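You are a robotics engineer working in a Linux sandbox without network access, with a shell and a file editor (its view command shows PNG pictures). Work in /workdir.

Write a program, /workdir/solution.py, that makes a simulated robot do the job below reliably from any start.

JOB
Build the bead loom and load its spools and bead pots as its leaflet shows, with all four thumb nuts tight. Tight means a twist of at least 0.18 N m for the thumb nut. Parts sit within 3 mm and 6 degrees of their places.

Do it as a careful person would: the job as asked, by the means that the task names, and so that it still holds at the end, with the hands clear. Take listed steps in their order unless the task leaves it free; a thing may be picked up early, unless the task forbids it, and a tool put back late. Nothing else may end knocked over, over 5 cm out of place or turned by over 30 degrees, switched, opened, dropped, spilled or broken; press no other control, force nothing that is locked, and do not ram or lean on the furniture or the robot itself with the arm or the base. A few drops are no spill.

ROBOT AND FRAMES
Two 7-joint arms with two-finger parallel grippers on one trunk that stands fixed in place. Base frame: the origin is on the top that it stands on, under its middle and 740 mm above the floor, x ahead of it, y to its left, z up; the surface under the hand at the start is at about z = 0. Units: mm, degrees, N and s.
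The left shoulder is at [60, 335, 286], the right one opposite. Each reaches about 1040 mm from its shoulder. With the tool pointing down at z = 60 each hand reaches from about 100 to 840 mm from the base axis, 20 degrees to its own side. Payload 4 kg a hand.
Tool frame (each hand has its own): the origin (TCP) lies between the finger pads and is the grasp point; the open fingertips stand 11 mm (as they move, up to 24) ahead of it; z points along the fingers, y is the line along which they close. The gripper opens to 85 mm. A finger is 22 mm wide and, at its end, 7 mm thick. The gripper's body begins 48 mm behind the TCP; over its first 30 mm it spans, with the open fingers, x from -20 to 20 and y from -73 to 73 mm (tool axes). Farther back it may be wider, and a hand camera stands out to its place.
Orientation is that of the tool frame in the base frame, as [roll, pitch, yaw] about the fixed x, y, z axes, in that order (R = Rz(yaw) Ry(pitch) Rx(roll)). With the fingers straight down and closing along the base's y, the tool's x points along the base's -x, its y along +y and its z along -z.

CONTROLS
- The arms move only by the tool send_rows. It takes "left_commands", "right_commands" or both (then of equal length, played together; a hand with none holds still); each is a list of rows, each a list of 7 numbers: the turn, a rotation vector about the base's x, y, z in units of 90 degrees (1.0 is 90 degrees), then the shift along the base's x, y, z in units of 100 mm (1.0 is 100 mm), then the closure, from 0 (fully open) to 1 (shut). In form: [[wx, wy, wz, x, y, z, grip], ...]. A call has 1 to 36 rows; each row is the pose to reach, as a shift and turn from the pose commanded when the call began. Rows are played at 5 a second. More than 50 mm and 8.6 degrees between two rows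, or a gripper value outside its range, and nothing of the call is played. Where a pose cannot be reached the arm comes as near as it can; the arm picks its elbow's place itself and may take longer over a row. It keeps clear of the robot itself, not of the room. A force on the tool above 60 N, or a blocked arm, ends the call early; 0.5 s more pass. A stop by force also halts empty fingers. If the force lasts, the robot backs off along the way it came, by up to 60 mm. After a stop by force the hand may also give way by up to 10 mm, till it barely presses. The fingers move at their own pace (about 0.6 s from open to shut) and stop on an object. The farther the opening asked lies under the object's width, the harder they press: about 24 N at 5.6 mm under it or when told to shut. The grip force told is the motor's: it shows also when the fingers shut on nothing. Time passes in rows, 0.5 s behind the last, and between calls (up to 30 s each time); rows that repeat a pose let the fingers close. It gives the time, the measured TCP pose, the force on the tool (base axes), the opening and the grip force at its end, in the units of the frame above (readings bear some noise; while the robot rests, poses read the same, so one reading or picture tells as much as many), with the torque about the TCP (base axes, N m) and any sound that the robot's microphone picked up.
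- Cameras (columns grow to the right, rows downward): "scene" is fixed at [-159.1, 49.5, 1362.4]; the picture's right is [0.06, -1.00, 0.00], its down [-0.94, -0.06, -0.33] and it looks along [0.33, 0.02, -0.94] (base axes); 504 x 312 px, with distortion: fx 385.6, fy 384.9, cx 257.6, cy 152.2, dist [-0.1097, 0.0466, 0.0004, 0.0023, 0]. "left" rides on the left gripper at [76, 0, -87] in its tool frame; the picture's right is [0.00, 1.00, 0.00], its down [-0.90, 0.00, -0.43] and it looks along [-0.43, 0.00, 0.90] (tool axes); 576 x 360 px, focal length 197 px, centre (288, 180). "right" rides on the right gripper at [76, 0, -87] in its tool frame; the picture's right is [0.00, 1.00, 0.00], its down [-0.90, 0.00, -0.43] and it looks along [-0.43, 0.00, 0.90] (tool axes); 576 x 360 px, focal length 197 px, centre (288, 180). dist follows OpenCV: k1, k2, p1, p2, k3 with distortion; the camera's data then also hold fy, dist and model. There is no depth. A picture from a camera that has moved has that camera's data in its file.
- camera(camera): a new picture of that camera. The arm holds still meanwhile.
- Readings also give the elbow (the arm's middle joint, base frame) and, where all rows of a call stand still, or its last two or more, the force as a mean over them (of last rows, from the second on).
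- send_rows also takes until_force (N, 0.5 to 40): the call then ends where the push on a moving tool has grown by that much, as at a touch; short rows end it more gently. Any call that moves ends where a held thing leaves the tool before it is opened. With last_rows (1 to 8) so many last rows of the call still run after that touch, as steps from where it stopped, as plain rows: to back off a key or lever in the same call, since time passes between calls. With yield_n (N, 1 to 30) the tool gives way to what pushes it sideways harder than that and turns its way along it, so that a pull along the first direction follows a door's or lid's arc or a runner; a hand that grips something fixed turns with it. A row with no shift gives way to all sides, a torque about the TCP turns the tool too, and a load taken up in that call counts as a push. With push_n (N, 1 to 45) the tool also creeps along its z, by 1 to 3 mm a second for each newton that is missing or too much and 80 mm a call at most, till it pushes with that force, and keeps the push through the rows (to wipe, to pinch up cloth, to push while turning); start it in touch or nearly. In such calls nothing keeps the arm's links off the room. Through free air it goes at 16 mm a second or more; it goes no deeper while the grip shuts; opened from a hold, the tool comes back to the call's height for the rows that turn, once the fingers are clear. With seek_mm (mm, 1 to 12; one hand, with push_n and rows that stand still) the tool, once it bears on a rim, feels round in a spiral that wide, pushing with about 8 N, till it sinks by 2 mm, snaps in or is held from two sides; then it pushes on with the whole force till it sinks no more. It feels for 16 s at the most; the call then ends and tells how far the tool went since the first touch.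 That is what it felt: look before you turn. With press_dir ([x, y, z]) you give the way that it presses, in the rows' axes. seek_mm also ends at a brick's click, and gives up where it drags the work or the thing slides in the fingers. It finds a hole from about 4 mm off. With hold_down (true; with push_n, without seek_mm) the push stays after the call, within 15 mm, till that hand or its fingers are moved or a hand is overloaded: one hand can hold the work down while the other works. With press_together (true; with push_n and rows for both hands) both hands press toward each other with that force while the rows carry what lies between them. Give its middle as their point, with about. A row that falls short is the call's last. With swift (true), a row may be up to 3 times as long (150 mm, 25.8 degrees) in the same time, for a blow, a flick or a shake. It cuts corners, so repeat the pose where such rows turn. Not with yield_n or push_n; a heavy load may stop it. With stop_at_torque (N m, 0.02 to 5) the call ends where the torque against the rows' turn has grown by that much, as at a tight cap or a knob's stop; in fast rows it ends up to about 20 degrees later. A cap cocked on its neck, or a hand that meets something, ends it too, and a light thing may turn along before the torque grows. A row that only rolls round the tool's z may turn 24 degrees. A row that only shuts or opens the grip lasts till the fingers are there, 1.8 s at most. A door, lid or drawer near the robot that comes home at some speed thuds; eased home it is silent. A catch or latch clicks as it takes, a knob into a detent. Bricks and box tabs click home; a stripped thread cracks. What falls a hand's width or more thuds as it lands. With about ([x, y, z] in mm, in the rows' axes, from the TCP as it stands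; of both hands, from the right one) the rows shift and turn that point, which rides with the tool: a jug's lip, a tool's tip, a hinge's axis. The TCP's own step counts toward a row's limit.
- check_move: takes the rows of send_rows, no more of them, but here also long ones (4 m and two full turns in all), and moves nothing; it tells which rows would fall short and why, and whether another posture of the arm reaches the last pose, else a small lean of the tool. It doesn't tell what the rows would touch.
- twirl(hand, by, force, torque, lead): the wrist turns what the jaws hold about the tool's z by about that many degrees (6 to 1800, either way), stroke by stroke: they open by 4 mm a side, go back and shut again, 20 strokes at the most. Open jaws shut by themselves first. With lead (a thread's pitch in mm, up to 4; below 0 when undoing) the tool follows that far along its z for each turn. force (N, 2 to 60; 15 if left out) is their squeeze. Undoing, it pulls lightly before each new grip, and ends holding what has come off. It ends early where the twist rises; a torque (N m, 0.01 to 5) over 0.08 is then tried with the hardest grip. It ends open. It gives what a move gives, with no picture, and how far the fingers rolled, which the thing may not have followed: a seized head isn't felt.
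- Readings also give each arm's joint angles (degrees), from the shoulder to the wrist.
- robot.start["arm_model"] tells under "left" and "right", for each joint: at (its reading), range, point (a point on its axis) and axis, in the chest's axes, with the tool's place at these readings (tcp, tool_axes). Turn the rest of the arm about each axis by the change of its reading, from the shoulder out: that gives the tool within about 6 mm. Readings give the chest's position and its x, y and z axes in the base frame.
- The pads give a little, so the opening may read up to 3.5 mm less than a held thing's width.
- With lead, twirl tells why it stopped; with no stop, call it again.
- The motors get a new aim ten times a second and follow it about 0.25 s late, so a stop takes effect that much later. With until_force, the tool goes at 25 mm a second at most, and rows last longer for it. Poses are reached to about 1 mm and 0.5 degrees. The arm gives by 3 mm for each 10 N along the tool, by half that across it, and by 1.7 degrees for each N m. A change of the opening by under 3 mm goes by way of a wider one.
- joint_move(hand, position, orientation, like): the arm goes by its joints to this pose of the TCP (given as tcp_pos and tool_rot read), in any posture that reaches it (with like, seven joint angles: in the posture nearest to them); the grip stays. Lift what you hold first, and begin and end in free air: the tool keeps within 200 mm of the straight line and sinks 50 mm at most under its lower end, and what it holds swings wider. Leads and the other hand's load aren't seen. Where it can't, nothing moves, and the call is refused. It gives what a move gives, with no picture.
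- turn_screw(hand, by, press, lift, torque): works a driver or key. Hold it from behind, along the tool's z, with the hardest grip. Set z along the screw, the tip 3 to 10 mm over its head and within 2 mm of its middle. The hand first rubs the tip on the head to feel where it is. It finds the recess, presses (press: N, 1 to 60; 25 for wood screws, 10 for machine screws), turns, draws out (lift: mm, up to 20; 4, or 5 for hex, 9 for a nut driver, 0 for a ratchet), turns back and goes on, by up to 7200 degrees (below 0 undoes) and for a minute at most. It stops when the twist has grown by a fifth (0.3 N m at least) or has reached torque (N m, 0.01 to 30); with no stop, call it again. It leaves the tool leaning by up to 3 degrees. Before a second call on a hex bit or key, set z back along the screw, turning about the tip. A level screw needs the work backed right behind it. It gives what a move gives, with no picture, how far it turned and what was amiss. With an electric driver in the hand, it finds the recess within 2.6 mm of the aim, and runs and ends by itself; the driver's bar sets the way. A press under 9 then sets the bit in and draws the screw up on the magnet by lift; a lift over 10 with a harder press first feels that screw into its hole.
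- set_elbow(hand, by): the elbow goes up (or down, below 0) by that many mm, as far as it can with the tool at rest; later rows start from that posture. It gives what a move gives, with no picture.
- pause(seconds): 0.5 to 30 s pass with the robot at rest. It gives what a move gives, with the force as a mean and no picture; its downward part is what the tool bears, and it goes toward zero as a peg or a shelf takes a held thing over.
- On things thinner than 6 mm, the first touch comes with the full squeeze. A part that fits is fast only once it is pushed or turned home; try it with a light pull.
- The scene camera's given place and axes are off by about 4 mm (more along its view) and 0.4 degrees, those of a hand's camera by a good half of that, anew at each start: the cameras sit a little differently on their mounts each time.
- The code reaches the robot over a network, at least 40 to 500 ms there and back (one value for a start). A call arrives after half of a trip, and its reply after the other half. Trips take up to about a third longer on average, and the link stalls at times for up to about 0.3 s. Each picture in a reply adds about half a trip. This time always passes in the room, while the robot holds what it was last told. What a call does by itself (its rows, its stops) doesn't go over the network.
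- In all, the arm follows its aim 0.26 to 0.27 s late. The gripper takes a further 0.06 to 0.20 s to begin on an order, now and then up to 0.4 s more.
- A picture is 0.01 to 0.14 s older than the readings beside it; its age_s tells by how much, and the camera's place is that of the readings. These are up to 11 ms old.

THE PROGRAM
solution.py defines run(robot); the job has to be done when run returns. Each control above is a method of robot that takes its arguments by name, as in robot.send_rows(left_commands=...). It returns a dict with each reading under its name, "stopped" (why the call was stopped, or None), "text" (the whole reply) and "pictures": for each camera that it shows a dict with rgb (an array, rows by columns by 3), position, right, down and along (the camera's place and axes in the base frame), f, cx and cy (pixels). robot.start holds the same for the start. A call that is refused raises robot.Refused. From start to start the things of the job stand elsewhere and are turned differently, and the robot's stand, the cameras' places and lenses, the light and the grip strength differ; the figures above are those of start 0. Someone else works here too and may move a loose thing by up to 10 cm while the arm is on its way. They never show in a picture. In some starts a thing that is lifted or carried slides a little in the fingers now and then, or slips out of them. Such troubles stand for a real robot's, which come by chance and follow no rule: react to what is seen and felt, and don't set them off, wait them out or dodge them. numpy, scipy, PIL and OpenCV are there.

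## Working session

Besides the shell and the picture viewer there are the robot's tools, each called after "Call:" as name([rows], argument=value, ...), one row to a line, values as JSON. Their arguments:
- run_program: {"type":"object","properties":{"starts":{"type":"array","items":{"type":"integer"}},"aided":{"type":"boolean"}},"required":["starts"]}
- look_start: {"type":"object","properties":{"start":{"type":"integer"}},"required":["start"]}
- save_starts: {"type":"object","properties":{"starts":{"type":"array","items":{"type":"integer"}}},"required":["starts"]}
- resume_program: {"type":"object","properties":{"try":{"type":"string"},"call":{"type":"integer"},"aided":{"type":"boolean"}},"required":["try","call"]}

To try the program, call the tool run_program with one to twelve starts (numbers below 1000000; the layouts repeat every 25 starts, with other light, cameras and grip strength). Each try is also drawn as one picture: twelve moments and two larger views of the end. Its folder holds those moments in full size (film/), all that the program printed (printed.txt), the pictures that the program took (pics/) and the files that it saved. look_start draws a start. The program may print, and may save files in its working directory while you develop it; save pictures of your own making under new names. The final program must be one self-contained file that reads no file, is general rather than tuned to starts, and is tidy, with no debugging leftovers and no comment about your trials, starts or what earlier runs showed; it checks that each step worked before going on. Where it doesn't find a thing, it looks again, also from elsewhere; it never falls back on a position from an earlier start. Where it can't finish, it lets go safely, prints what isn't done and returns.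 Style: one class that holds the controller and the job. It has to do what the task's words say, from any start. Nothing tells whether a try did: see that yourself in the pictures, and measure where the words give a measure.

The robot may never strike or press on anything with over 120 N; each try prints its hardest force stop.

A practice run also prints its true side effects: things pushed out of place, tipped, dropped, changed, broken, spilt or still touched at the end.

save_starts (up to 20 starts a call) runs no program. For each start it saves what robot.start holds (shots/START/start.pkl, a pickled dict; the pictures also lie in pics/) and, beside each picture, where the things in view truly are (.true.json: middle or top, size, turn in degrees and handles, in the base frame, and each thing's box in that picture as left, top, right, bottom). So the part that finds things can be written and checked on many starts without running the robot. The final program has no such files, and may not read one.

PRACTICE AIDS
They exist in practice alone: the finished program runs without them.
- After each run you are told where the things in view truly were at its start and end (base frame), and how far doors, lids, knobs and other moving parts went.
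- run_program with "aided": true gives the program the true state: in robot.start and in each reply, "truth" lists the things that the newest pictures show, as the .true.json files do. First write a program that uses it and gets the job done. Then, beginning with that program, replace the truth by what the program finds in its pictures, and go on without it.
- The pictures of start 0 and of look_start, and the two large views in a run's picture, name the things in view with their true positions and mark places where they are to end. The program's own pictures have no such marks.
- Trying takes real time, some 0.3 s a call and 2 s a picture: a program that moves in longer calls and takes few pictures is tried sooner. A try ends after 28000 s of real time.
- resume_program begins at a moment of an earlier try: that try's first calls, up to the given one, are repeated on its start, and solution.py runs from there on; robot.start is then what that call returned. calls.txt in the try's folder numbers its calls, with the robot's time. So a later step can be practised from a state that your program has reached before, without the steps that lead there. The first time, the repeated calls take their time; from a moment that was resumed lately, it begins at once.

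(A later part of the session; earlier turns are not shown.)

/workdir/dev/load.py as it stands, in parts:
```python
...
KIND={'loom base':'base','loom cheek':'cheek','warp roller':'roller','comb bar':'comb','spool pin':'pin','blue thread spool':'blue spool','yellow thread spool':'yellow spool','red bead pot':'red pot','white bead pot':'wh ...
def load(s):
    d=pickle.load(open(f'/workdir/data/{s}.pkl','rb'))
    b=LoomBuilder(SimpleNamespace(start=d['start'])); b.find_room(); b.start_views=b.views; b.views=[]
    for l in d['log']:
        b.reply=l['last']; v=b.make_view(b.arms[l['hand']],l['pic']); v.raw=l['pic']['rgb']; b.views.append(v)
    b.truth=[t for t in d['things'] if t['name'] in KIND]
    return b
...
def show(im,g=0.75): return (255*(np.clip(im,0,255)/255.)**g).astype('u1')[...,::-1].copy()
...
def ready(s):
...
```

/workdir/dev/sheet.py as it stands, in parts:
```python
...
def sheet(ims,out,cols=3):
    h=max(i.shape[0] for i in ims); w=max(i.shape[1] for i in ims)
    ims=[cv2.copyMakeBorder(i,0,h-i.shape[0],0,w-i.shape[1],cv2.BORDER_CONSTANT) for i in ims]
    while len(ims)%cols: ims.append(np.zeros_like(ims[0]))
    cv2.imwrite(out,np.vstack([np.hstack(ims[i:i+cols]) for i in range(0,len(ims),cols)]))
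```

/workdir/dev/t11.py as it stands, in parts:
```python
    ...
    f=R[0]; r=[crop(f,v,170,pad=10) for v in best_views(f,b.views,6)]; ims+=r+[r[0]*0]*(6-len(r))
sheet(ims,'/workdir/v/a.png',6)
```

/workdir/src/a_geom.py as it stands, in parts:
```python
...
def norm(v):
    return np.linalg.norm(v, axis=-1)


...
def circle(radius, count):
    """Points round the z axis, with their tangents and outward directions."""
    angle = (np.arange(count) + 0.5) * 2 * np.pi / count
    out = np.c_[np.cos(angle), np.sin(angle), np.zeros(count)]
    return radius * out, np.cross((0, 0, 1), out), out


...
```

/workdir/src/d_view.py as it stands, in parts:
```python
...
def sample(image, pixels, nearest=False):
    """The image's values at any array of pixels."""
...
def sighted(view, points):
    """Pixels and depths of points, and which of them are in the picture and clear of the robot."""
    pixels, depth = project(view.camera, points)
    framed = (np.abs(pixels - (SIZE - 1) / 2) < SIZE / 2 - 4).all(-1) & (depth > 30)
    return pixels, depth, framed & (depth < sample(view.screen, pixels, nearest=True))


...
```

```bash
cd /workdir; cat src/f_find.py src/m_class.py
```

```text
# ---------------------------------------------------------------- finding things

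CELL, LAYER = 2.5, 4.0
SURE, LIKELY = 0.52, 0.42       # scores at which a thing counts as found
TONES = np.array([[1 / 3, 1, 0], [1 / 3, -1, 1], [1 / 3, 0, -1]], np.float32)


def mat_tint(views, corner):
    """The green mat's colour in these views, which all other colours are told from."""
    cells = grid(corner[0] - span(8, MAT[0] - 8, 10), corner[1] - span(8, MAT[1] - 8, 10), [0])
    tones = []
    for view in views:
        pixels, _, clear = sighted(view, cells)
        tones.append(light_at(view, pixels)[clear] @ TONES)
    tones = np.vstack(tones)
    tones = tones[(np.abs(tones[:, 1] + 0.04) < 0.11) & (tones[:, 0] > 3.8)]
    return np.median(tones, 0) if len(tones) > 100 else None


def likeness(view, light, stuff):
    """How much these pixel values look like the stuff, from 0 to 1."""
    mean, spread = np.array(COLOURS[stuff], np.float32)
    apart = light @ (TONES / spread) - ((view.arm.tint + mean) / spread).astype(np.float32)
    return 1 / (1 + (np.einsum('...k,...k', apart, apart) / 5) ** 2)


class TableMaps:
    """What the views agree on in level layers over a stretch of the table: edges and colours."""

    def __init__(self, views, low, high):
        self.views = views
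        self.xs, self.ys = np.arange(low[0], high[0], CELL), np.arange(low[1], high[1], CELL)
        self.smooth = [np.log(cv2.GaussianBlur(view.rgb, (0, 0), 0.7) + 10) for view in views]
        self.layers = {}

    def layer(self, level):
        if level not in self.layers:
            cells = grid(self.xs, self.ys, [level * LAYER]).astype(np.float32)
            sums, total = np.zeros((2 + len(COLOURS), len(cells)), np.float32), np.zeros(len(cells), np.float32)
            for view, light in zip(self.views, self.smooth):
                distance = norm(cells - view.camera[:3, 3].astype(np.float32))
                shown = np.flatnonzero(distance < 520)
                shown = shown[sighted(view, cells[shown])[2]]
                if len(shown):
                    around = cells[shown] + 1.5 * np.array([X, -X, Y, -Y])[:, None]
                    values = sample(light, project(view.camera, around)[0])
                    dx, dy = values[0] - values[1], values[2] - values[3]
                    xx, yy, xy = (np.einsum('nk,nk->n', a, b) for a, b in ((dx, dx), (dy, dy), (dx, dy)))
                    weight = (250 / np.maximum(distance[shown], 200)) ** 3
                    edges = [(xx - yy) / (xx + yy + 0.03), 2 * xy / (xx + yy + 0.03)]
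                    mean = values.mean(0)
                    sums[:, shown] += weight * np.array(edges + [likeness(view, mean, stuff) for stuff in COLOURS])
                    total[shown] += weight
            maps = (sums / (total + 0.1)).reshape(-1, len(self.xs), len(self.ys))
            self.layers[level] = dict(zip(['along y', 'aslant', *COLOURS], maps))
        return self.layers[level]

    def weighted_sum(self, name, points, weights):
        """The sum of a map's values at the points, for every shift of the points from cell to cell."""
        total = np.zeros((len(self.xs), len(self.ys)), np.float32)
        rows, columns = total.shape
        for (i, j, level), weight in zip(np.round(points / (CELL, CELL, LAYER)).astype(int), weights):
            if abs(i) < rows and abs(j) < columns:
                source = self.layer(max(level, 0))[name][max(i, 0):rows + min(i, 0), max(j, 0):columns + min(j, 0)]
                total[max(-i, 0):rows + min(-i, 0), max(-j, 0):columns + min(-j, 0)] += np.float32(weight) * source
        return total

    def likely_poses(self, kind, rest, count):
        """The places and headings at which a thing lying in this way matches the maps best."""
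        item, above = thing(kind, rest), np.array([0.1, 0.1, 400])
        points, along = outline(item, above)
        level = np.flatnonzero(np.abs(along[:, 2]) < 0.7)
        level = level[np.linspace(0, len(level) - 1, min(len(level), 60)).astype(int)]
        points, heading = points[level], np.arctan2(along[level, 1], along[level, 0])
        patches = {stuff: spots[::len(spots) // 8 + 1] for stuff, spots in top_patches(item).items()}
        if SHAPES[kind].round and abs(rest[2, 2]) > 0.99:
            yaws = [0]
        else:
            yaws = span(0, 360, np.degrees(4 / SHAPES[kind].radius))[:-1]
            if any(np.allclose(rest @ flip, spin(180) @ rest, atol=0.1) for flip in SHAPES[kind].flips):
                yaws = yaws[yaws < 180]
        best, best_yaw = np.zeros((2, len(self.xs), len(self.ys)), np.float32)
        for yaw in yaws:
            turned, double = carry(spin(yaw), points), 2 * (heading + np.radians(yaw))
            edges = (self.weighted_sum('along y', turned, -np.cos(double) / len(points))
                     + self.weighted_sum('aslant', turned, -np.sin(double) / len(points)))
            colour = sum(self.weighted_sum(stuff, carry(spin(yaw), spots), np.full(len(spots), 1 / len(spots)))
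                         for stuff, spots in patches.items()) / len(patches)
            score = colour * (edges + 0.1)
            best_yaw[score > best] = yaw
            best = np.maximum(best, score)
        i, j = np.nonzero((best == ndimage.maximum_filter(best, 7)) & (best > 0.04))
        order = np.argsort(-best[i, j])[:count]
        return [(best[a, b], pose((self.xs[a], self.ys[b], 0), (0, 0, best_yaw[a, b])) @ rest) for a, b in zip(i[order], j[order])]

    def odd_spots(self):
        """Places where something lies that is neither a mat nor wood."""
        layer = self.layer(1)
        seen = sum(layer[stuff] for stuff in COLOURS)
        plain = layer['mat'] + layer['grey mat'] + layer['wood']
        i, j = np.nonzero(ndimage.binary_opening(plain < 0.2 * seen, np.ones((2, 2))))
        return np.c_[self.xs[i], self.ys[j]]


def top_patches(item):
    """For each stuff, points just under the thing's surface where it shows from above."""
    model = SHAPES[item.kind]
    cloud = carry(item.pose, model.cloud)
    step = max(model.radius / 30, 1)
    spots = grid(*(span(cloud[:, k].min(), cloud[:, k].max(), step) for k in (0, 1)), [0])
    eye = np.array([0.1, 0.1, 1e4])
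    depth = depth_of(item, eye, spots - eye, 1.5)
    spots[:, 2] = eye[2] * (1 - depth.min(0))
    stuffs = np.array([s.stuff for s in model.solids])[depth.argmin(0)]
    shown = np.isfinite(spots[:, 2])
    return {stuff: spots[shown & (stuffs == stuff)] for stuff in set(stuffs[shown])
            if np.sum(shown & (stuffs == stuff)) > 0.03 * shown.sum()}


def colour_match(item, views, others):
    """How well the thing's colours agree with the pictures, from 0 to 1."""
    model = SHAPES[item.kind]
    cloud = carry(item.pose, model.cloud)
    stuffs = np.array([s.stuff for s in model.solids])
    found = {}
    for view in views:
        eye, pixels = view.camera[:3, 3], project(view.camera, cloud)[0].clip(0, SIZE)
        step = max(np.sqrt(np.ptp(pixels, axis=0).prod() / 900), 1)
        rays = pixel_rays(view.camera, grid(*(span(pixels[:, k].min(), pixels[:, k].max(), step) for k in (0, 1))))
        depth = depth_of(item, eye, rays, 0.8)
        hit = np.isfinite(depth.min(0))
        points, solid = eye + rays[hit] * depth.min(0)[hit, None], depth.argmin(0)[hit]
        pixels, _, clear = sighted(view, points)
        clear &= ~hidden_by(others, eye, points, -1.0)
        for stuff in set(stuffs[solid[clear]]):
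            light = light_at(view, pixels[clear & (stuffs[solid] == stuff)])
            found.setdefault(stuff, []).extend(likeness(view, light, stuff))
    share = np.sqrt([len(values) for values in found.values()])
    return float(np.prod([np.mean(values) + 0.02 for values in found.values()] ** (share / share.sum()))) if found else 0.0


def judged(item, views, others, spread=LYING, **options):
    """The thing fitted to its best views, with a score from 0 to 1 for being there."""
    views = best_views(item, views, 6)
    others = [o for o in others if o.pose is not None]
    item = fit(item, views, others, spread, **options)
    item.colour = colour_match(item, views, others) if item.seen else 0.0
    item.score = item.support * np.sqrt(item.colour)
    return item


def overlap(a, b):
    """Whether two things take up the same room."""
    if norm(middle_of(a) - middle_of(b)) > SHAPES[a.kind].radius + SHAPES[b.kind].radius:
        return False
    return any(inside(SHAPES[q.kind].solids, carry(inverse(q.pose) @ p.pose, SHAPES[p.kind].core)).mean() > 0.2
               for p, q in ((a, b), (b, a)))


def tilt_from(rest, where):
    """The angle between the sides that are up in two poses of a thing."""
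    return np.degrees(np.arccos(np.clip(rest[2, :3] @ where[2, :3], -1, 1)))


def standing(item):
    """The thing set straight on the table, the rack or the base if it nearly stands so, else None."""
    model = SHAPES[item.kind]
    for variant in variants(item.kind, item.pose):
        if tilt_from(model.rests[0], variant) < 11:
            turn = variant[:3, :3] @ model.rests[0][:3, :3].T
            where = spin(np.degrees(np.arctan2(turn[1, 0] - turn[0, 1], turn[0, 0] + turn[1, 1]))) @ model.rests[0]
            shift = middle_of(item) - carry(where, [model.middle])[0]
            for floor in (0, 14, 18):
                if abs(shift[2] - floor) < 3.5:
                    return thing(item.kind, pose((shift[0], shift[1], floor)) @ where)
    return None


def settled(item, views, others):
    """The thing fitted in the way that it lies: standing straight, or else leaning or tumbled."""
    starts = [item]
    if SHAPES[item.kind].round and len(SHAPES[item.kind].flips) == 1:
        widest = max(SHAPES[item.kind].solids, key=lambda s: s.half[0] ** 2 * min(s.half[2], 10))
        starts.append(thing(item.kind, item.pose @ pose(2 * widest.centre, (0, 180, 0))))
    found = [judged(t, views, others) for t in [standing(item)] if t]
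    for start in starts:
        leaning = judged(start, views, others, LOOSE)
        lowest = carry(leaning.pose, SHAPES[item.kind].cloud)[:, 2].min()
        leaning.score -= 0.04 + max(-1.5 - lowest, 0) / 20
        found.append(judged(standing(leaning), views, others) if standing(leaning) else leaning)
    return max(found, key=lambda t: t.score)


def find_things(maps, wanted, known):
    """Looks in the maps for the wanted number of each kind; first as they usually lie, then in any way."""
    found = []

    def choose(candidates, least):
        for item in sorted(candidates, key=lambda t: -t.score):
            lacking = wanted[item.kind] - sum(t.kind == item.kind for t in found)
            if item.score > least and lacking > 0 and not any(overlap(item, t) for t in known + found):
                found.append(item)

    def propose(kind, rests, count):
        poses = sorted((p for rest in rests for p in maps.likely_poses(kind, rest, 40)), key=lambda p: -p[0])
        items = (thing(kind, where) for _, where in poses)
        return islice((t for t in items if not any(overlap(t, other) for other in known + found)), count)

    for kind in sorted(+wanted, key=lambda k: -SHAPES[k].radius):
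        candidates = [judged(t, maps.views, known + found) for t in propose(kind, SHAPES[kind].rests[:1], wanted[kind] + 6)]
        choose([settled(t, maps.views, known + found) for t in candidates if t.score > 0.4], SURE)
    candidates = []
    for kind, count in (wanted - Counter(t.kind for t in found)).items():
        rests = [raised(rest, lift) for rest in SHAPES[kind].rests + SHAPES[kind].leans for lift in (0, 8, 16)]
        candidates += [settled(t, maps.views, known + found) for t in propose(kind, rests, 24 * count)]
    choose(candidates, LIKELY)
    return found


class LoomBuilder:
    """The controller and the job."""

    def __init__(self, robot):
        self.robot = robot
        self.reply = robot.start
        self.arms = {hand: self.describe_arm(hand) for hand in ('left', 'right')}
        self.stand = stand_balls(self.arms.values())
        self.corner = None          # the green mat's far left corner
        self.base = None            # the loom's base
        self.things = []            # all that has been found: the base, the rack and the parts
        self.clutter = np.zeros((0, 4))
        self.views = []             # the pictures of the last look round

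    # ------------------------------------------------------------ readings and plain moves

    def describe_arm(self, hand):
        model = self.robot.start['arm_model'][hand]
        arm = SimpleNamespace(hand=hand, chest=np.array(self.reply['chest position'], float), mount=MOUNT,
                              calibrated=False, tint=np.array([4.75, -0.03, 0.18]), parked=False, closure=0.0, held=None,
                              **{key: np.array(model[key], float)
                                 for key in ('at', 'range', 'point', 'axis', 'tcp', 'tool_axes')})
        arm.axis /= norm(arm.axis)[:, None]
        arm.aim = self.tool(arm)
        return arm

    def other(self, arm):
        return self.arms['right' if arm.hand == 'left' else 'left']

    def tool(self, arm):
        m = pose(self.reply[arm.hand + '_tcp_pos'])
        m[:3, :3] = Rotation.from_euler('xyz', self.reply[arm.hand + '_tool_rot'], degrees=True).as_matrix()
        return m

    def joints(self, arm):
        return np.array(self.reply[arm.hand + '_joint angles'], float)

    def gap(self, arm):
        return float(np.clip(self.reply[arm.hand + '_finger_gap'], 0, 85))

    def slide(self, arm, target, gap=None, step=25.0, **guard):
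        """Moves the tool on a straight line. Returns why it was stopped, or None."""
        if gap is not None:
            arm.closure = float(np.clip(1 - gap / 85, 0, 1))
        turn, shift = turn_between(arm.aim, target), target[:3, 3] - arm.aim[:3, 3]
        count = int(np.clip(np.ceil(max(norm(shift) / step, norm(turn) / 5)), 1, 34))
        rows = [[*map(float, min(i / count, 1) * np.r_[turn / 90, shift / 100]), arm.closure]
                for i in range(1, count + 3)]
        self.reply = self.robot.send_rows(**{arm.hand + '_commands': rows}, **guard)
        reached = not self.reply['stopped'] and norm(self.tool(arm)[:3, 3] - target[:3, 3]) < 4
        arm.aim = target if reached else self.tool(arm)
        return None if reached else self.reply['stopped'] or 'fell short'

    def set_gap(self, arm, gap):
        arm.closure = float(np.clip(1 - gap / 85, 0, 1))
        self.reply = self.robot.send_rows(**{arm.hand + '_commands': [[0.0] * 6 + [arm.closure]] * 2})
        if self.reply['stopped']:
            arm.aim = self.tool(arm)

    # ------------------------------------------------------------ keeping clear

    def obstacles(self, but=None):
        """Balls for all that stands on the table, and for the leaflets."""
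        found = [balls(carry(t.pose, SHAPES[t.kind].cloud), 0.3) for t in self.things
                 if t is not but and t.pose is not None]
        for foot, right, left in LEAFLETS:
            up, y = grid(span(0, 1, 0.035), span(right, left, 11)).T
            x = self.corner[0] + foot + up * LEAFLET_TOP[0]
            found.append(balls(np.c_[x, self.corner[1] + y, up * LEAFLET_TOP[1]], 3))
        return np.vstack(found + [self.clutter])

    def wall_room(self, points):
        return (self.corner + WALLS - points[..., :2]).min(-1)

    def hand_room(self, tools, boxes, obstacles):
        """How far the hand stays from the walls, the stand and the obstacles at each tool pose."""
        outline = carry(tools, corners(boxes))
        room = self.wall_room(outline).min(1) - 3
        low, high = outline.min(1), outline.max(1)
        obstacles = np.vstack([obstacles, self.stand + (0, 0, 0, 18)])
        reach = obstacles[:, 3:] + 15
        obstacles = obstacles[((obstacles[:, :3] > low.min(0) - reach) & (obstacles[:, :3] < high.max(0) + reach)).all(1)]
        reach = obstacles[:, 3:] + 15
        for i in np.flatnonzero(room > 0):
            near = obstacles[((obstacles[:, :3] > low[i] - reach) & (obstacles[:, :3] < high[i] + reach)).all(1)]
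            local = (near[:, :3] - tools[i, :3, 3]) @ tools[i, :3, :3]
            room[i] = (box_distance(boxes, local) - near[:, 3]).min(initial=min(room[i], 15))
        return room

    def arm_room(self, arm, joints, obstacles, other_joints):
        """How far the arm's links stay from everything else, for each row of joint angles."""
        links = arm_balls(arm, joints)
        room = (self.wall_room(links) - links[..., 3]).min(1)
        room = np.minimum(room, (links[..., 2] - links[..., 3]).min(1) - 15)
        own = norm(self.stand[:, :2] - (arm.chest + arm.point[0])[:2]) < 1
        other = self.other(arm)
        other_hand = carry(forward(other, other_joints)[0][0], grid((-30, 50), [0], (-110, -50)).tolist() + [(0, 0, 0)])
        robot = np.vstack([self.stand[~own], arm_balls(other, other_joints)[0], balls(other_hand, 65)])
        for group, which in ((robot, links), (self.stand[own], links[:, 12:])):
            gaps = norm(which[:, :, None, :3] - group[:, :3]) - which[:, :, None, 3] - group[:, 3]
            room = np.minimum(room, gaps.min((1, 2)) - 15)
        low = links[..., 2] - links[..., 3] < LEAFLET_TOP[1] + 20
        if low.any():
            gaps = np.full(low.shape, np.inf)
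            gaps[low] = KDTree(obstacles[:, :3]).query(links[low][:, :3], distance_upper_bound=90)[0] - links[low][:, 3]
            room = np.minimum(room, gaps.min(1) - 3)
        return room

    def carried_boxes(self, arm):
        """The hand as it is now, with what it holds."""
        boxes = hand_boxes(self.gap(arm), self.gap(arm))
        if arm.held is None:
            return boxes
        cloud = carry(arm.held.grip, SHAPES[arm.held.kind].cloud)
        cloud[:, 1] = np.abs(cloud[:, 1])
        return np.vstack([boxes, [[(cloud[:, 0].min(), 0, cloud[:, 2].min()), cloud.max(0)]]])

    def way_is_clear(self, arm, a, b, obstacles):
        """Whether the arm can go straight from the joint angles a to b."""
        joints = np.linspace(a, b, int(np.abs(b - a).max() / 4) + 3)
        tools = forward(arm, joints)[0]
        path = tools[:, :3, 3]
        line = np.linspace(path[0], path[-1], 30)
        if norm(path[:, None] - line).min(1).max() > 170 or path[:, 2].min() < line[:, 2].min() - 35:
            return False
        boxes = self.carried_boxes(arm)
        room = np.minimum(self.hand_room(tools, boxes, obstacles),
                          self.arm_room(arm, joints, obstacles, self.joints(self.other(arm))))
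        room = np.minimum(room, carry(tools, corners(boxes))[..., 2].min(1) - 90)
        progress = np.linspace(0, 1, len(room)) * np.abs(b - a).max()
        wanted = np.minimum(np.minimum(room[0] + progress / 4, room[-1] + progress[::-1] / 4), 12)
        return bool((room >= wanted - 1).all())

    def find_way(self, arm, goal):
        """Joint angles to pass on the way to the goal's, the goal's included; None if there is no way."""
        obstacles, start = self.obstacles(arm.held), self.joints(arm)
        if self.way_is_clear(arm, start, goal, obstacles):
            return [goal]
        ends = forward(arm, [start, goal])[0]
        stops = [solve_joints(arm, raised(ends, height), near=[start, goal]) for height in (70, 160)]
        stops = [q for joints, reached in stops for q in joints[reached]]
        turn = (start[6] + goal[6]) / 2
        headings = [(heading, turn) for heading in span(*sorted((start[0], goal[0])), 50)]
        for heading, turn in {*headings, (start[0], start[6]), (goal[0], goal[6]), (0, turn), (45, turn), (-45, turn)}:
            stops += [np.array([heading, lean, 0, elbow, 0, wrist, turn]) for lean, elbow, wrist in HIGH_POSTURES]
        stops = np.array(stops)
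        tools = forward(arm, stops)[0]
        roomy = np.minimum(self.hand_room(tools, self.carried_boxes(arm), obstacles),
                           self.arm_room(arm, stops, obstacles, self.joints(self.other(arm)))) > 3
        nodes = np.vstack([start, goal, stops[roomy]])
        cost = 50 + np.abs(nodes[:, None] - nodes).max(2)
        cost[0, 1] = cost[1, 0] = np.inf
        cost[np.abs(nodes[:, None, 0] - nodes[:, 0]) > 110] = np.inf
        tried = set()
        for _ in range(80):
            before = dijkstra(cost, indices=1, return_predecessors=True)[1]
            if before[0] < 0:
                break
            way = [0]
            while way[-1] != 1:
                way.append(before[way[-1]])
            for i, j in zip(way, way[1:]):
                if (i, j) not in tried and not self.way_is_clear(arm, nodes[i], nodes[j], obstacles):
                    cost[i, j] = cost[j, i] = np.inf
                    break
                tried.add((i, j))
            else:
                return list(nodes[way[1:]])
        return None

    def travel(self, arm, joints, target=None):
        """Takes the arm through free air to these joint angles, and its tool to the target. Returns whether it got there."""
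        way = self.find_way(arm, joints)
        if way is None:
            return False
        tools = list(forward(arm, way)[0])
        if target is not None:
            tools[-1] = target
        for stop, tool in zip(way, tools):
            try:
                self.reply = self.robot.joint_move(
                    hand=arm.hand, position=tool[:3, 3].tolist(), like=stop.tolist(),
                    orientation=Rotation.from_matrix(tool[:3, :3]).as_euler('xyz', degrees=True).tolist())
            except self.robot.Refused:
                return False
            arm.parked = False
            if self.reply['stopped'] or norm(self.tool(arm)[:3, 3] - tool[:3, 3]) > 5:
                arm.aim = self.tool(arm)
                return False
            arm.aim = tool
        return True

    def parked_joints(self, arm):
        return np.array([*PARKED, np.clip(self.joints(arm)[6], -150, 150)], float)

    def park(self, arm):
        """Stands the arm up, out of the other's way."""
        if not arm.parked:
            arm.parked = self.travel(arm, self.parked_joints(arm))
        return arm.parked

    def go(self, arm, joints, target):
        return self.park(self.other(arm)) and self.travel(arm, joints, target)

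    # ------------------------------------------------------------ looking

    def make_view(self, arm, picture):
        tool = self.tool(arm)
        axes = np.array([picture['right'], picture['down'], picture['along']]).T
        tool[:3, :3] = Rotation.from_matrix(axes @ MOUNT[:3, :3].T).as_matrix()
        view = SimpleNamespace(arm=arm, tool=tool, gap=self.gap(arm), rgb=sharpened(picture['rgb']))
        self.aim_view(view)
        return view

    def aim_view(self, view):
        """Sets the view's camera pose from what is known of its mount."""
        view.camera = view.tool @ view.arm.mount
        screen = hand_screen(view.arm.mount, view.gap, 2 if view.arm.calibrated else 8)
        view.screen = screened(screen, view.camera, self.stand)

    def snap(self, arm):
        return self.make_view(arm, self.robot.camera(camera=arm.hand)['pictures'][arm.hand])

    def find_room(self):
        """Finds the mat, and with it the walls and the leaflets."""
        self.views = [self.make_view(arm, self.robot.start['pictures'][hand]) for hand, arm in self.arms.items()]
        self.corner = find_mat(self.views)
        for hand in ('left', 'right', 'left'):
            if self.corner is None:
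                arm = self.arms[hand]
                self.slide(arm, raised(arm.aim, 60), until_force=8)
                self.views.append(self.snap(arm))
                self.corner = find_mat(self.views)
        return self.corner is not None

    def table_cells(self, step, widen=0):
        """Points over the part of the table where the kit may lie."""
        x, y = self.corner
        cells = grid(span(x - 570, x + 90 + widen, step), span(y - 700 - 2 * widen, y + 15, step), [15])
        hidden = (norm(cells[:, None, :2] - self.stand[:, :2]) < self.stand[:, 3]).any(1)
        for foot, right, left in LEAFLETS:
            hidden |= (cells[:, 0] > x + foot - 10) & (cells[:, 1] > y + right - 10) & (cells[:, 1] < y + left + 10)
        return cells[~hidden]

    def look_over(self, cells, times, arms, known=(), most=14, height=195):
        """Takes pictures until each cell has been seen from so many places, the known views included."""
        low, high = cells.min(0) - 100, cells.max(0) + 100
        tools = np.array([pose((x, y, height), (0, 0, yaw)) @ pitch(tilt) @ DOWN
                          for x, y in grid(span(low[0], high[0], 85), span(low[1], high[1], 85))
                          for yaw in (0, 90, 180, 270) for tilt in (0, -25)])
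        obstacles = self.obstacles()
        tools = tools[self.hand_room(tools, hand_boxes(85, 85), obstacles) > 12]
        screen = hand_screen(MOUNT, 85, 6)
        blockers = np.vstack([self.stand[::2], obstacles[obstacles[:, 2] > 45][::25] + (0, 0, 0, 12)])

        def worth(camera):
            _, _, clear = sighted(SimpleNamespace(camera=camera, screen=screen), cells)
            rays, to_blockers = cells - camera[:3, 3], blockers[:, :3] - camera[:3, 3]
            length = norm(rays)
            ahead = rays / length[:, None] @ to_blockers.T
            blocked = (ahead < length[:, None] - 20) & (norm(to_blockers) ** 2 - ahead ** 2 < blockers[:, 3] ** 2)
            return (clear & ~blocked.any(1)) * np.clip((500 - length) / 130, 0, 1)

        options = []
        for arm in arms:
            joints, reached = solve_joints(arm, tools)
            reached &= np.abs(joints[:, 0]) < 110
            reached[reached] = self.arm_room(arm, joints[reached], obstacles, self.parked_joints(self.other(arm))) > 12
            options += [(arm, q, tool, worth(tool @ MOUNT)) for q, tool in zip(joints[reached], tools[reached])]
        views = list(known)
        for _ in range(most):
            lacking = np.maximum(times - sum(worth(v.camera) for v in views), np.zeros(len(cells)))
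            options = [o for o in options if all(norm((o[2] @ MOUNT - v.camera)[:3, 3]) > 70 for v in views)]
            gains = np.array([np.minimum(gain, lacking) @ lacking / times for _, _, _, gain in options])
            if gains.max(initial=0) < 0.004 * len(cells):
                break
            effort = [500 + np.abs(q - self.joints(arm)).max() + 300 * arm.parked for arm, q, _, _ in options]
            arm, q, tool, _ = options.pop(np.argmax(gains / effort))
            if self.go(arm, q, tool):
                if self.gap(arm) < 80 and arm.held is None:
                    self.set_gap(arm, 85)
                views.append(self.snap(arm))
        return views[len(known):]
```

```bash
cd /workdir; cat dev/load.py dev/fake.py dev/par.sh dev/t6.py dev/survey_tail.py dev/build.sh; ls data | head -80
```

```text
import pickle,glob,time,json,sys
sys.path.insert(0,'/workdir/dev')
from sheet import sheet
exec(''.join(open(f).read() for f in sorted(glob.glob('/workdir/src/[a-y]_*.py'))))
np.set_printoptions(precision=2,suppress=True,linewidth=170)
KIND={'loom base':'base','loom cheek':'cheek','warp roller':'roller','comb bar':'comb','spool pin':'pin','blue thread spool':'blue spool','yellow thread spool':'yellow spool','red bead pot':'red pot','white bead pot':'white pot','teal bead pot':'teal pot','thumb nut':'nut','peg strip':'rack'}
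def load(s):
    d=pickle.load(open(f'/workdir/data/{s}.pkl','rb'))
    b=LoomBuilder(SimpleNamespace(start=d['start'])); b.find_room(); b.start_views=b.views; b.views=[]
    for l in d['log']:
        b.reply=l['last']; v=b.make_view(b.arms[l['hand']],l['pic']); v.raw=l['pic']['rgb']; b.views.append(v)
    b.truth=[t for t in d['things'] if t['name'] in KIND]
    return b
def true_pose(t):
    k=KIND[t['name']]; m=pose(t['centre'],(0,0,t['yaw']))
    if k=='roller': return m@pose(turn=(90,0,0))
    m[2,3]=max(t['foot_top_z'][0],0); return m
def show(im,g=0.75): return (255*(np.clip(im,0,255)/255.)**g).astype('u1')[...,::-1].copy()
def crop(item,v,size=240,others=(),reach=1.5,pad=10,dots=True,g=0.75):
    px,_=project(v.camera,carry(item.pose,SHAPES[item.kind].cloud)); c=(px.max(0)+px.min(0))/2; s=size/((px.max(0)-px.min(0)).max()+pad)
    A=np.array([[s,0,size/2-s*c[0]],[0,s,size/2-s*c[1]]]); rgb=v.rgb if hasattr(v,'rgb') else np.exp(v.light+getattr(v,'balance',0))-10
    im=show(cv2.warpAffine(rgb.astype('f4'),A,(size,size),flags=cv2.INTER_CUBIC),g)
    m=match_edges(item,v,others,reach)
    if m and dots:
        for u,w,o in zip(project(v.camera,m.points)[0],m.strength,m.offset): cv2.circle(im,tuple(np.round(A@[*u,1]).astype(int)),1,(0,255,0) if w>0.3 and abs(o)<0.6 else (0,0,255),-1)
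    return im
def mount_err(arm):
    e=inverse(MOUNT)@arm.mount; return np.r_[e[:3,3],turn_between(np.eye(4),e)]
def pose_err(a,b):
    return np.r_[middle_of(a)-middle_of(b),turn_between(b.pose,a.pose)]
def ready(s):
    b=load(s); F=pickle.load(open(f'/workdir/data/found{s}.pkl','rb'))
    for h,a in b.arms.items():
        a.mount=F['mounts'][h]; a.calibrated=True
        tint=mat_tint([v for v in b.views+b.start_views if v.arm is a],b.corner)
        if tint is not None: a.tint=tint
    for v in b.views: b.aim_view(v)
    b.things=F['things']; b.odd=F['odd']; return b
"""kinematic stand-in for the robot: joint_move / send_rows only"""
import pickle,glob,time,json
exec(''.join(open(f).read() for f in sorted(glob.glob('/workdir/src/[a-y]_*.py'))))
np.set_printoptions(precision=1,suppress=True,linewidth=170)
class Fake:
    class Refused(Exception): pass
    def __init__(s,start): s.start=start; s.st={k:v for k,v in start.items() if k!='pictures'}; s.st['stopped']=None; s.n=0; s.t=0
    def joint_move(s,hand,position,orientation,like):
        s.st=dict(s.st); s.t+=2.5+np.abs(np.array(like)-s.st[hand+'_joint angles']).max()/40
        s.st[hand+'_tcp_pos']=position; s.st[hand+'_tool_rot']=orientation; s.st[hand+'_joint angles']=like; s.n+=1; return s.st
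#!/bin/bash
export OMP_NUM_THREADS=1 OPENBLAS_NUM_THREADS=1
python3 $1 $(seq 0 2 24) > /workdir/v/o1.txt 2>&1 &
python3 $1 $(seq 1 2 24) > /workdir/v/o2.txt 2>&1; wait
cat /workdir/v/o1.txt /workdir/v/o2.txt | sort -n -s
exec(open('/workdir/dev/load.py').read())
for s in map(int,sys.argv[1:]):
    b=load(s); t0=time.time()
    for arm in b.arms.values():
        tint=mat_tint([v for v in b.views+b.start_views if v.arm is arm],b.corner)
        if tint is not None: arm.tint=tint
    cells=b.table_cells(30); low,high=cells.min(0)-30,cells.max(0)+30
    M=TableMaps(b.views,b.corner-MAT-20,b.corner+20); P=M.likely_poses('base',SHAPES['base'].rests[0],3)
    base=thing('base',P[0][1]); fit_mounts([base],b.views)
    for v in b.views: v.arm.calibrated=True; b.aim_view(v)
    T=[thing(KIND[t['name']],true_pose(t)) for t in b.truth]; tilts=[t['tilt'] for t in b.truth]
    M=TableMaps(b.views,low,high); F=find_things(M,KIT+Counter(rack=1),[base])
    miss=KIT+Counter(rack=1)-Counter(f.kind for f in F)
    bad=[(t.kind,middle_of(t).round()) for t,tl in zip(T[1:],tilts[1:]) if not any(f.kind==t.kind and norm((middle_of(t)-middle_of(f))[:2])<(2 if not tl else 8) for f in F)]
    def tilt(f): return np.degrees(np.arccos(np.clip((f.pose[:3,:3]@SHAPES[f.kind].rests[0][:3,:3].T)[2,2],-1,1)))
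    odd=[f for f in F if f.score<0.54 or tilt(f)>1 or abs(middle_of(f)[2]-SHAPES[f.kind].rests[0][2,3]-(SHAPES[f.kind].rests[0][:3,:3]@SHAPES[f.kind].middle)[2])>1]
    print(s,f'{time.time()-t0:.0f}s base {P[0][0]:.2f}/{P[1][0]:.2f}',dict(miss),bad,' '.join(f"[{f.kind} {middle_of(f).round().astype(int).tolist()} t{tilt(f):.0f} {f.score:.2f}]" for f in odd),flush=True)
    pickle.dump(dict(things=[base]+F,corner=b.corner,odd=M.odd_spots(),mounts={h:a.mount for h,a in b.arms.items()}),open(f'/workdir/data/found{s}.pkl','wb'))

def run(robot):
    import pickle, time
    log=[]
    class B(LoomBuilder):
        def snap(self, arm):
            o=self.robot.camera(camera=arm.hand)
            log.append(dict(hand=arm.hand,pic=o['pictures'][arm.hand],last={k:v for k,v in self.reply.items() if k not in('pictures','truth')},truth=o.get('truth')))
            return self.make_view(arm,o['pictures'][arm.hand])
        def travel(self,arm,joints,target=None):
            t=time.process_time(); r=super().travel(arm,joints,target)
            if not r: print(arm.hand,np.round(joints),None if target is None else np.round(target[:3,3]),r,self.reply['clock'],round(time.process_time()-t,1),self.reply['stopped'])
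            return r
    b=B(robot)
    print(b.find_room(),b.corner)
    v=b.look_over(b.table_cells(30),3,list(b.arms.values()),most=22)
    print(len(v),time.process_time())
    pickle.dump(dict(start=dict(robot.start),log=log,corner=b.corner),open('log.pkl','wb'))
#!/bin/bash
# usage: build.sh tail.py
cat /workdir/src/[a-y]_*.py "$1" > /workdir/solution.py
python3 -m py_compile /workdir/solution.py && wc -l /workdir/solution.py
0.pkl
1.pkl
10.pkl
11.pkl
12.pkl
13.pkl
14.pkl
15.pkl
16.pkl
17.pkl
18.pkl
19.pkl
2.pkl
20.pkl
21.pkl
22.pkl
23.pkl
24.pkl
3.pkl
4.pkl
5.pkl
6.pkl
7.pkl
8.pkl
9.pkl
colours.pkl
found0.pkl
found1.pkl
found10.pkl
found11.pkl
found12.pkl
found13.pkl
found14.pkl
found15.pkl
found16.pkl
found17.pkl
found18.pkl
found19.pkl
found2.pkl
found20.pkl
found21.pkl
found22.pkl
found23.pkl
found24.pkl
found3.pkl
found4.pkl
found5.pkl
found6.pkl
found7.pkl
found8.pkl
found9.pkl
```

View /workdir/start0/pics/000_scene.png

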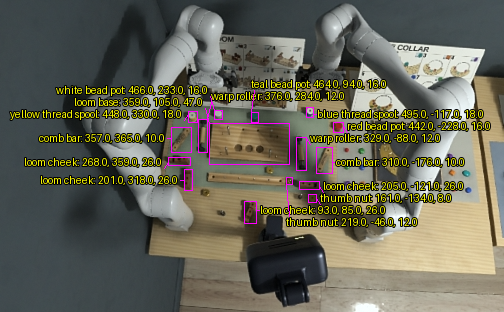

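```bash
cd /workdir; cat dev/mech.py | head -200; cat dev/e7.py | head -120
```

```text
def T(p=(0,0,0),yaw=0,R=None):
    M=np.eye(4); M[:3,:3]=Rz(yaw) if R is None else R; M[:3,3]=p; return M
def jm(x,h,M,q3=0):
    p=M[:3,3];R=M[:3,:3]
    m=x.r.start['arm_model'][h]; ch=x.r.start['chest position']; sg=1 if h=='left' else -1
    q0=np.array([-sg*np.degrees(np.arctan2(p[1]-335*sg,p[0]-60)),30,q3,100,0,60,0])
    q,e=ik(m,ch,np.array(p,float),R,q0)
    if e[0]>1: print('unreach',p,e); return False
    o=x.upd(x.r.joint_move(hand=h,position=[float(v) for v in p],orientation=[float(v) for v in Rot.from_matrix(R).as_euler('xyz',degrees=True)],like=[float(v) for v in q[0]]))
    return True
def brief(x,h,tag,o=None):
    o=o or x.last
    extra=[l[:150] for l in o['text'].split('\n') if not l.startswith(('left','right','chest','clock','stops so'))]
    print(tag,o['clock'],o[h+'_tcp_pos'],o[h+'_tool_rot'],'F',o[h+'_wrist_force'],o[h+'_wrist_torque'],'gap',o[h+'_finger_gap'],o[h+'_grasp_force'],'q3',o[h+'_joint angles'][2],o[h+'_joint angles'][6],extra)
def line(x,h,M,g=None,step=20,hold=2,**kw):
    p0,R0=x.pose(h)
    if g is not None: x.g[h]=g
    w=Rot.from_matrix(M[:3,:3]@R0.T).as_rotvec(degrees=True); d=M[:3,3]-p0
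    n=int(max(1,np.ceil(np.linalg.norm(d)/step),np.ceil(np.linalg.norm(w)/8)))
    rows=[[float(v) for v in [*(w*min(i,n)/n/90),*(d*min(i,n)/n/100),x.g[h]]] for i in range(1,n+1+hold)]
    return x.upd(x.r.send_rows(**{h+'_commands':rows},**kw))
def err(x,h,M):
    p0,R0=x.pose(h); return (p0-M[:3,3]).round(2), Rot.from_matrix(R0@M[:3,:3].T).as_rotvec(degrees=True).round(2)
def grip(x,h,g,n=2):
    x.g[h]=g; return x.upd(x.r.send_rows(**{h+'_commands':[[0,0,0,0,0,0,g]]*n}))
def up(M,z): N=M.copy(); N[2,3]+=z; return N
def at(M,z): N=M.copy(); N[2,3]=z; return N
def pick(x,h,G,w):
    jm(x,h,at(G,190)); line(x,h,up(G,50),g=1-(w+16)/85); print(err(x,h,up(G,50))); x.pic(h,'pre')
    line(x,h,G); print(err(x,h,G)); line(x,h,G); print(err(x,h,G)); brief(x,h,'down')
    grip(x,h,1); brief(x,h,'grip'); x.pic(h,'grip'); line(x,h,at(G,190)); brief(x,h,'lift'); x.pic(h,'held')
def place(x,h,G,dz,w,rel=True,off=(0,0)):
    G=G.copy(); G[:2,3]+=off
    jm(x,h,at(G,190)); A=up(G,dz+4)
    line(x,h,A); print(err(x,h,A)); line(x,h,A); print(err(x,h,A)); x.pic(h,'over')
    line(x,h,up(G,-2),step=5,hold=0,until_force=6); brief(x,h,'ins'); print(err(x,h,G))
    if rel:
        grip(x,h,1-(w+12)/85); brief(x,h,'rel'); line(x,h,at(G,190)); x.pic(h,'done')
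def jm2(x,h,M):
    try:
        x.upd(x.r.joint_move(hand=h,position=[float(v) for v in M[:3,3]],orientation=[float(v) for v in Rot.from_matrix(M[:3,:3]).as_euler('xyz',degrees=True)]))
    except x.r.Refused as e: print('refused',e)
def camto(eye,target,upv):
    N=np.eye(4); N[:3,:3]=np.array([[0,1,0],[-0.9027,0,-0.4303],[-0.4303,0,0.9027]]).T; N[:3,3]=[75.7,0,-87]
    z=np.array(target,float)-eye; z/=np.linalg.norm(z); r=np.cross(-np.array(upv,float),z); r/=np.linalg.norm(r); d=np.cross(z,r)
    C=T(eye,R=np.array([r,d,z]).T); return C@np.linalg.inv(N)
def run(robot):
    x=X(robot); D=T(R=DOWN)
    jm(x,'left',T([430,230,300])@D)
    jm2(x,'right',T([430,-150,350],R=Rx(60)@Rz(90)@DOWN))
    jm2(x,'right',camto(np.array([430,-50,380.]),[430,230,380],[0,0,-1]))
    for yaw,g in ((0,0),(-90,0),(-90,0.55),(-90,1),(-180,1),(-180,0.55)):
        jm(x,'left',T([430,230,330],yaw)@D); grip(x,'left',g); x.pic('right',f'{yaw},{g}')
    x.save()
```

```bash
cd /workdir; cat dev/leaf.py | head -40; cat dev/sheet.py; ls v | head -50; ls shots | wc -l
```

```text
import pickle, numpy as np, cv2
L=pickle.load(open('runs/004_start0/log.pkl','rb'))
u=np.array([213.,0,231]); u/=np.linalg.norm(u)
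def proj(p,P):
    d=P-p['position']; z=d@p['along']
    return (p['f']*(d@p['right'])/z+p['cx']), (p['f']*(d@p['down'])/z+p['cy'])
outs=[]
for i,e in enumerate(L):
    if not e['tag']: continue
    y,v,d=map(float,e['tag'].split(','))
    W=220 if d>200 else 75; S=3.5 if d>200 else 6
    H=160 if d>200 else 58
    yy,vv=np.meshgrid(np.arange(y+W,y-W,-1/S),np.arange(v+H+(50 if d>200 else 10),v-H+(50 if d>200 else 10),-1/S))
    P=np.array([503.,0,0])+vv[...,None]*u+yy[...,None]*np.array([0,1,0])
    a,b=proj(e['pic'],P)
    im=cv2.remap(e['pic']['rgb'][...,::-1],a.astype('f4'),b.astype('f4'),cv2.INTER_LANCZOS4)
    im=np.clip(im*1.3,0,255).astype('u1')
    cv2.imwrite(f'v/leaf{i}.png',im); 
    if d<200: outs.append(im)
cv2.imwrite('v/leafA.png',np.vstack([np.hstack(outs[0:2]),np.hstack(outs[2:4])]))
cv2.imwrite('v/leafB.png',np.vstack([np.hstack([outs[7],outs[6]]),np.hstack([outs[5],outs[4]])]))
cv2.imwrite('v/leafC.png',np.hstack(outs[8:10]))
for e in L: print(e['tag'],e['last']['left_tcp_pos'],e['last']['left_elbow'],e['last']['left_joint angles'])
import pickle,cv2,numpy as np,sys
def sheet(ims,out,cols=3):
    h=max(i.shape[0] for i in ims); w=max(i.shape[1] for i in ims)
    ims=[cv2.copyMakeBorder(i,0,h-i.shape[0],0,w-i.shape[1],cv2.BORDER_CONSTANT) for i in ims]
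    while len(ims)%cols: ims.append(np.zeros_like(ims[0]))
    cv2.imwrite(out,np.vstack([np.hstack(ims[i:i+cols]) for i in range(0,len(ims),cols)]))
a.png
b.png
c.png
d.png
e.png
f.png
g.png
l0.png
leaf1.png
leaf10.png
leaf11.png
leaf2.png
leaf3.png
leaf4.png
leaf5.png
leaf6.png
leaf7.png
leaf8.png
leaf9.png
leafA.png
leafB.png
leafC.png
lefts.png
o1.txt
o2.txt
s0.png
scenes.png
t13.png
t14.png
t16.png
t17.png
28
```

```bash
cd /workdir; cat > dev/t12.py <<'E'
exec(open('/workdir/dev/load.py').read())
out=[]
for s in range(25):
    b=ready(s); u=np.array([213.,0,233]); u/=norm(u)
    yy,vv=np.meshgrid(np.arange(-80,-530,-1.2),np.arange(320,0,-1.2))
    P=np.array([b.corner[0]+10,b.corner[1],0])+vv[...,None]*u+yy[...,None]*Y
    best=np.zeros(yy.shape); im=np.zeros(yy.shape+(3,),'f4')
    for v in b.views+b.start_views:
        px,d,c=sighted(v,P); w=c*(-(P-v.camera[:3,3])@np.cross(Y,u)*-1).__abs__()/np.maximum(d,30)**3
        w=w.mean()*c+1e-9*c
        m=w>best; im[m]=sample(v.rgb,px)[m]; best[m]=w[m]
    im=show(im,0.9); cv2.putText(im,str(s),(5,20),0,0.7,(0,0,255),2); out.append(im)
sheet(out,'/workdir/v/a.png',5)
E
python3 dev/t12.py
```

```text
(no output)
```

View /workdir/v/a.png

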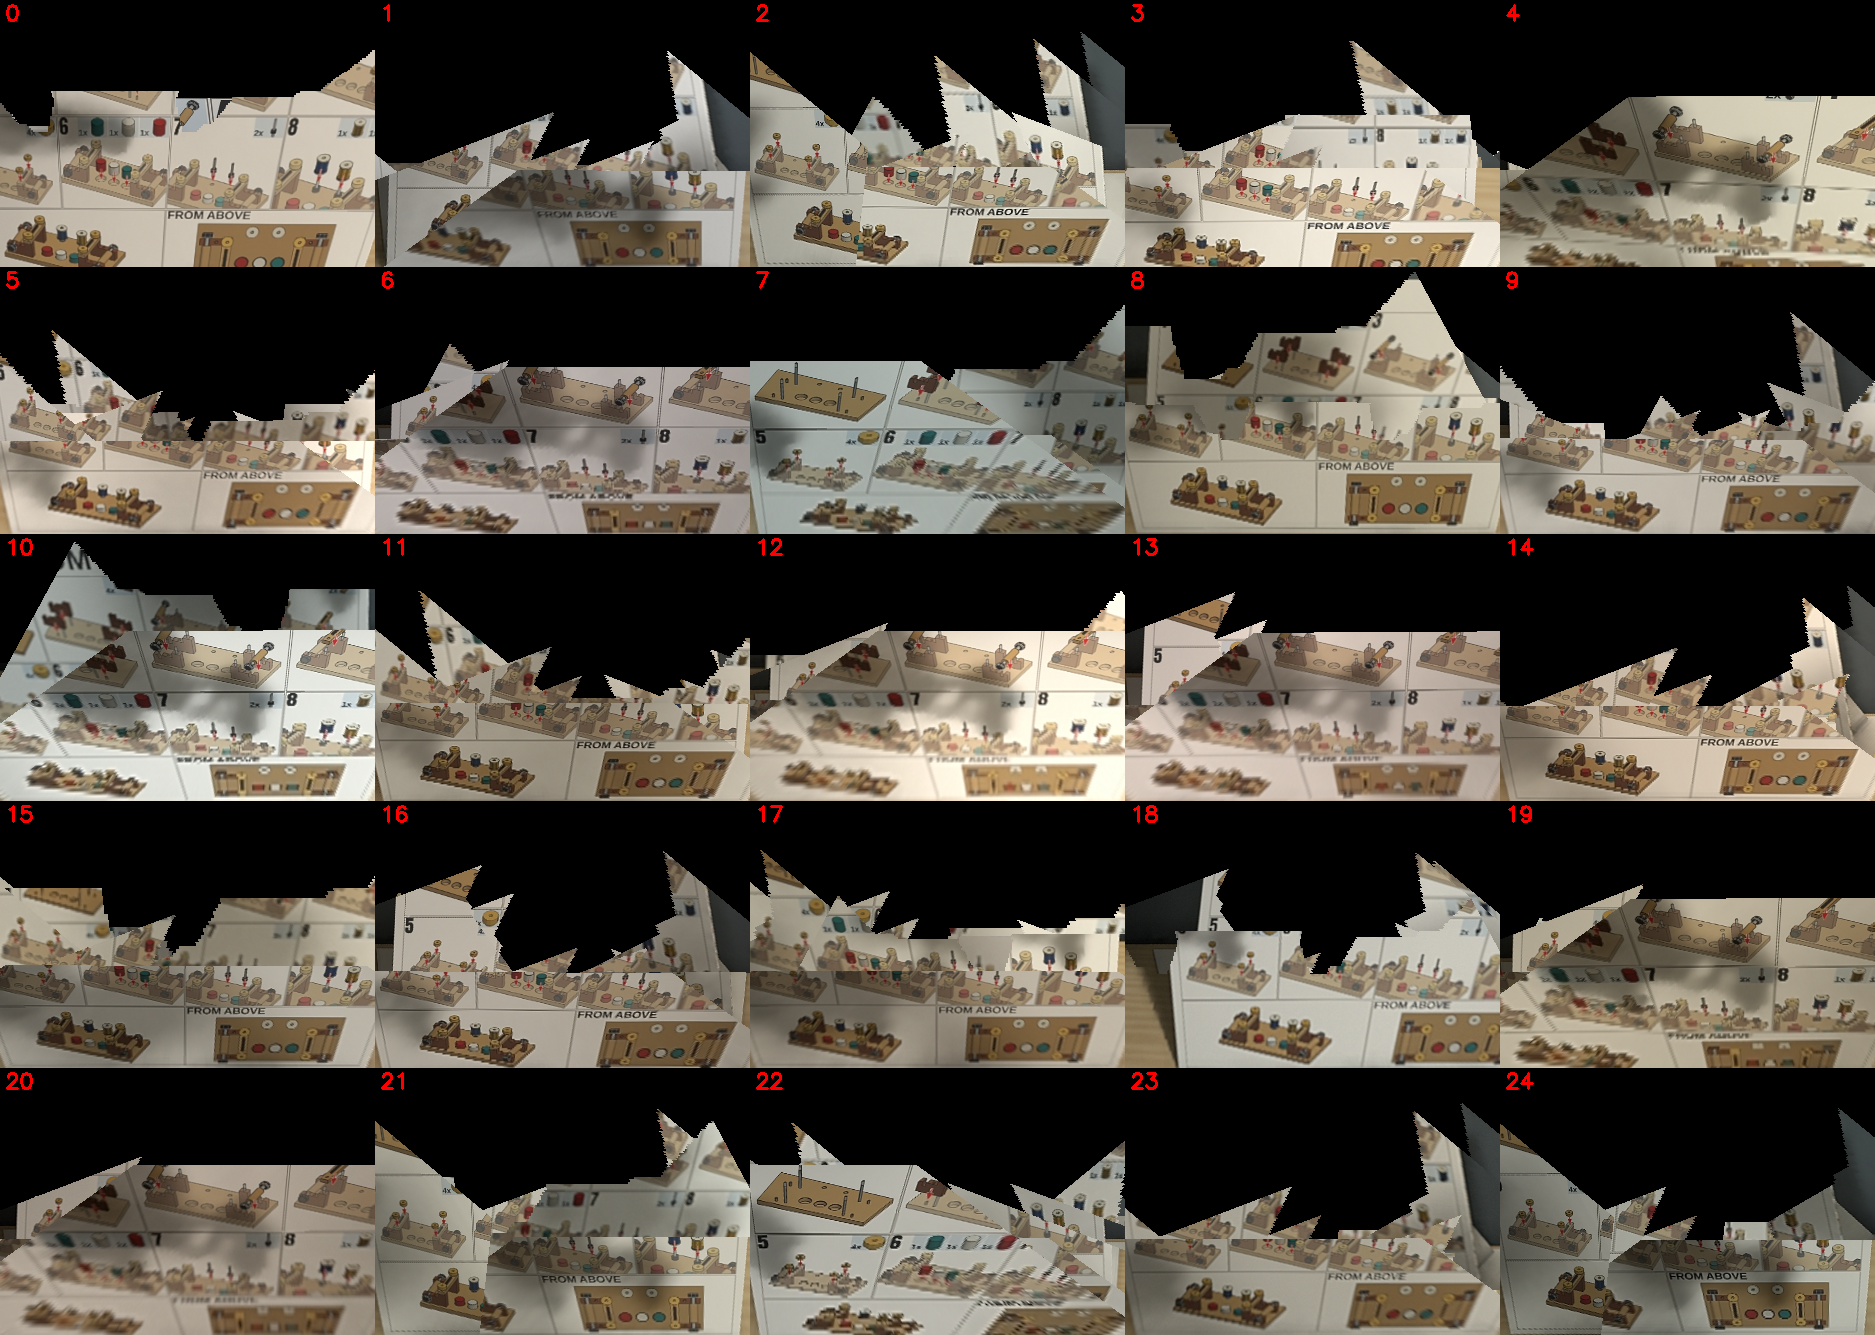

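```bash
cd /workdir; cat > dev/t13.py <<'E'
exec(open('/workdir/dev/load.py').read())
out=[]
for s in (0,4,6,7,22,8):
    b=ready(s); d=pickle.load(open(f'/workdir/data/{s}.pkl','rb'))
    print(s,b.corner,[(t['name'],t['centre'],t.get('size')) for t in d['things'] if t['name'] not in KIND])
    u=np.array([213.,0,233])
    P=np.array([b.corner[0]+10,b.corner[1],0])+np.array([[0,-88,0],[0,-518,0],u+[0,-518,0],u+[0,-88,0],[0,-88,0]])
    P=np.vstack([np.linspace(P[i],P[i+1],40) for i in range(4)])
    vs=sorted(b.views+b.start_views,key=lambda v:-sighted(v,P)[2].sum())[:3]
    for v in vs:
        im=show(v.rgb,0.9); px,dd,c=sighted(v,P)
        for p in px[c]: cv2.circle(im,tuple(p.round().astype(int)),1,(0,0,255),-1)
        cv2.putText(im,f'{s} {v.camera[:3,3].round()}',(5,20),0,0.6,(0,0,255),2); out.append(im)
sheet(out,'/workdir/v/a.png',3)
E
python3 dev/t13.py
```

```text
0 [516. 408.] []
4 [510. 412.] []
6 [508. 710.] []
7 [458. 658.] []
22 [460. 660.] []
8 [458. 414.] []
```

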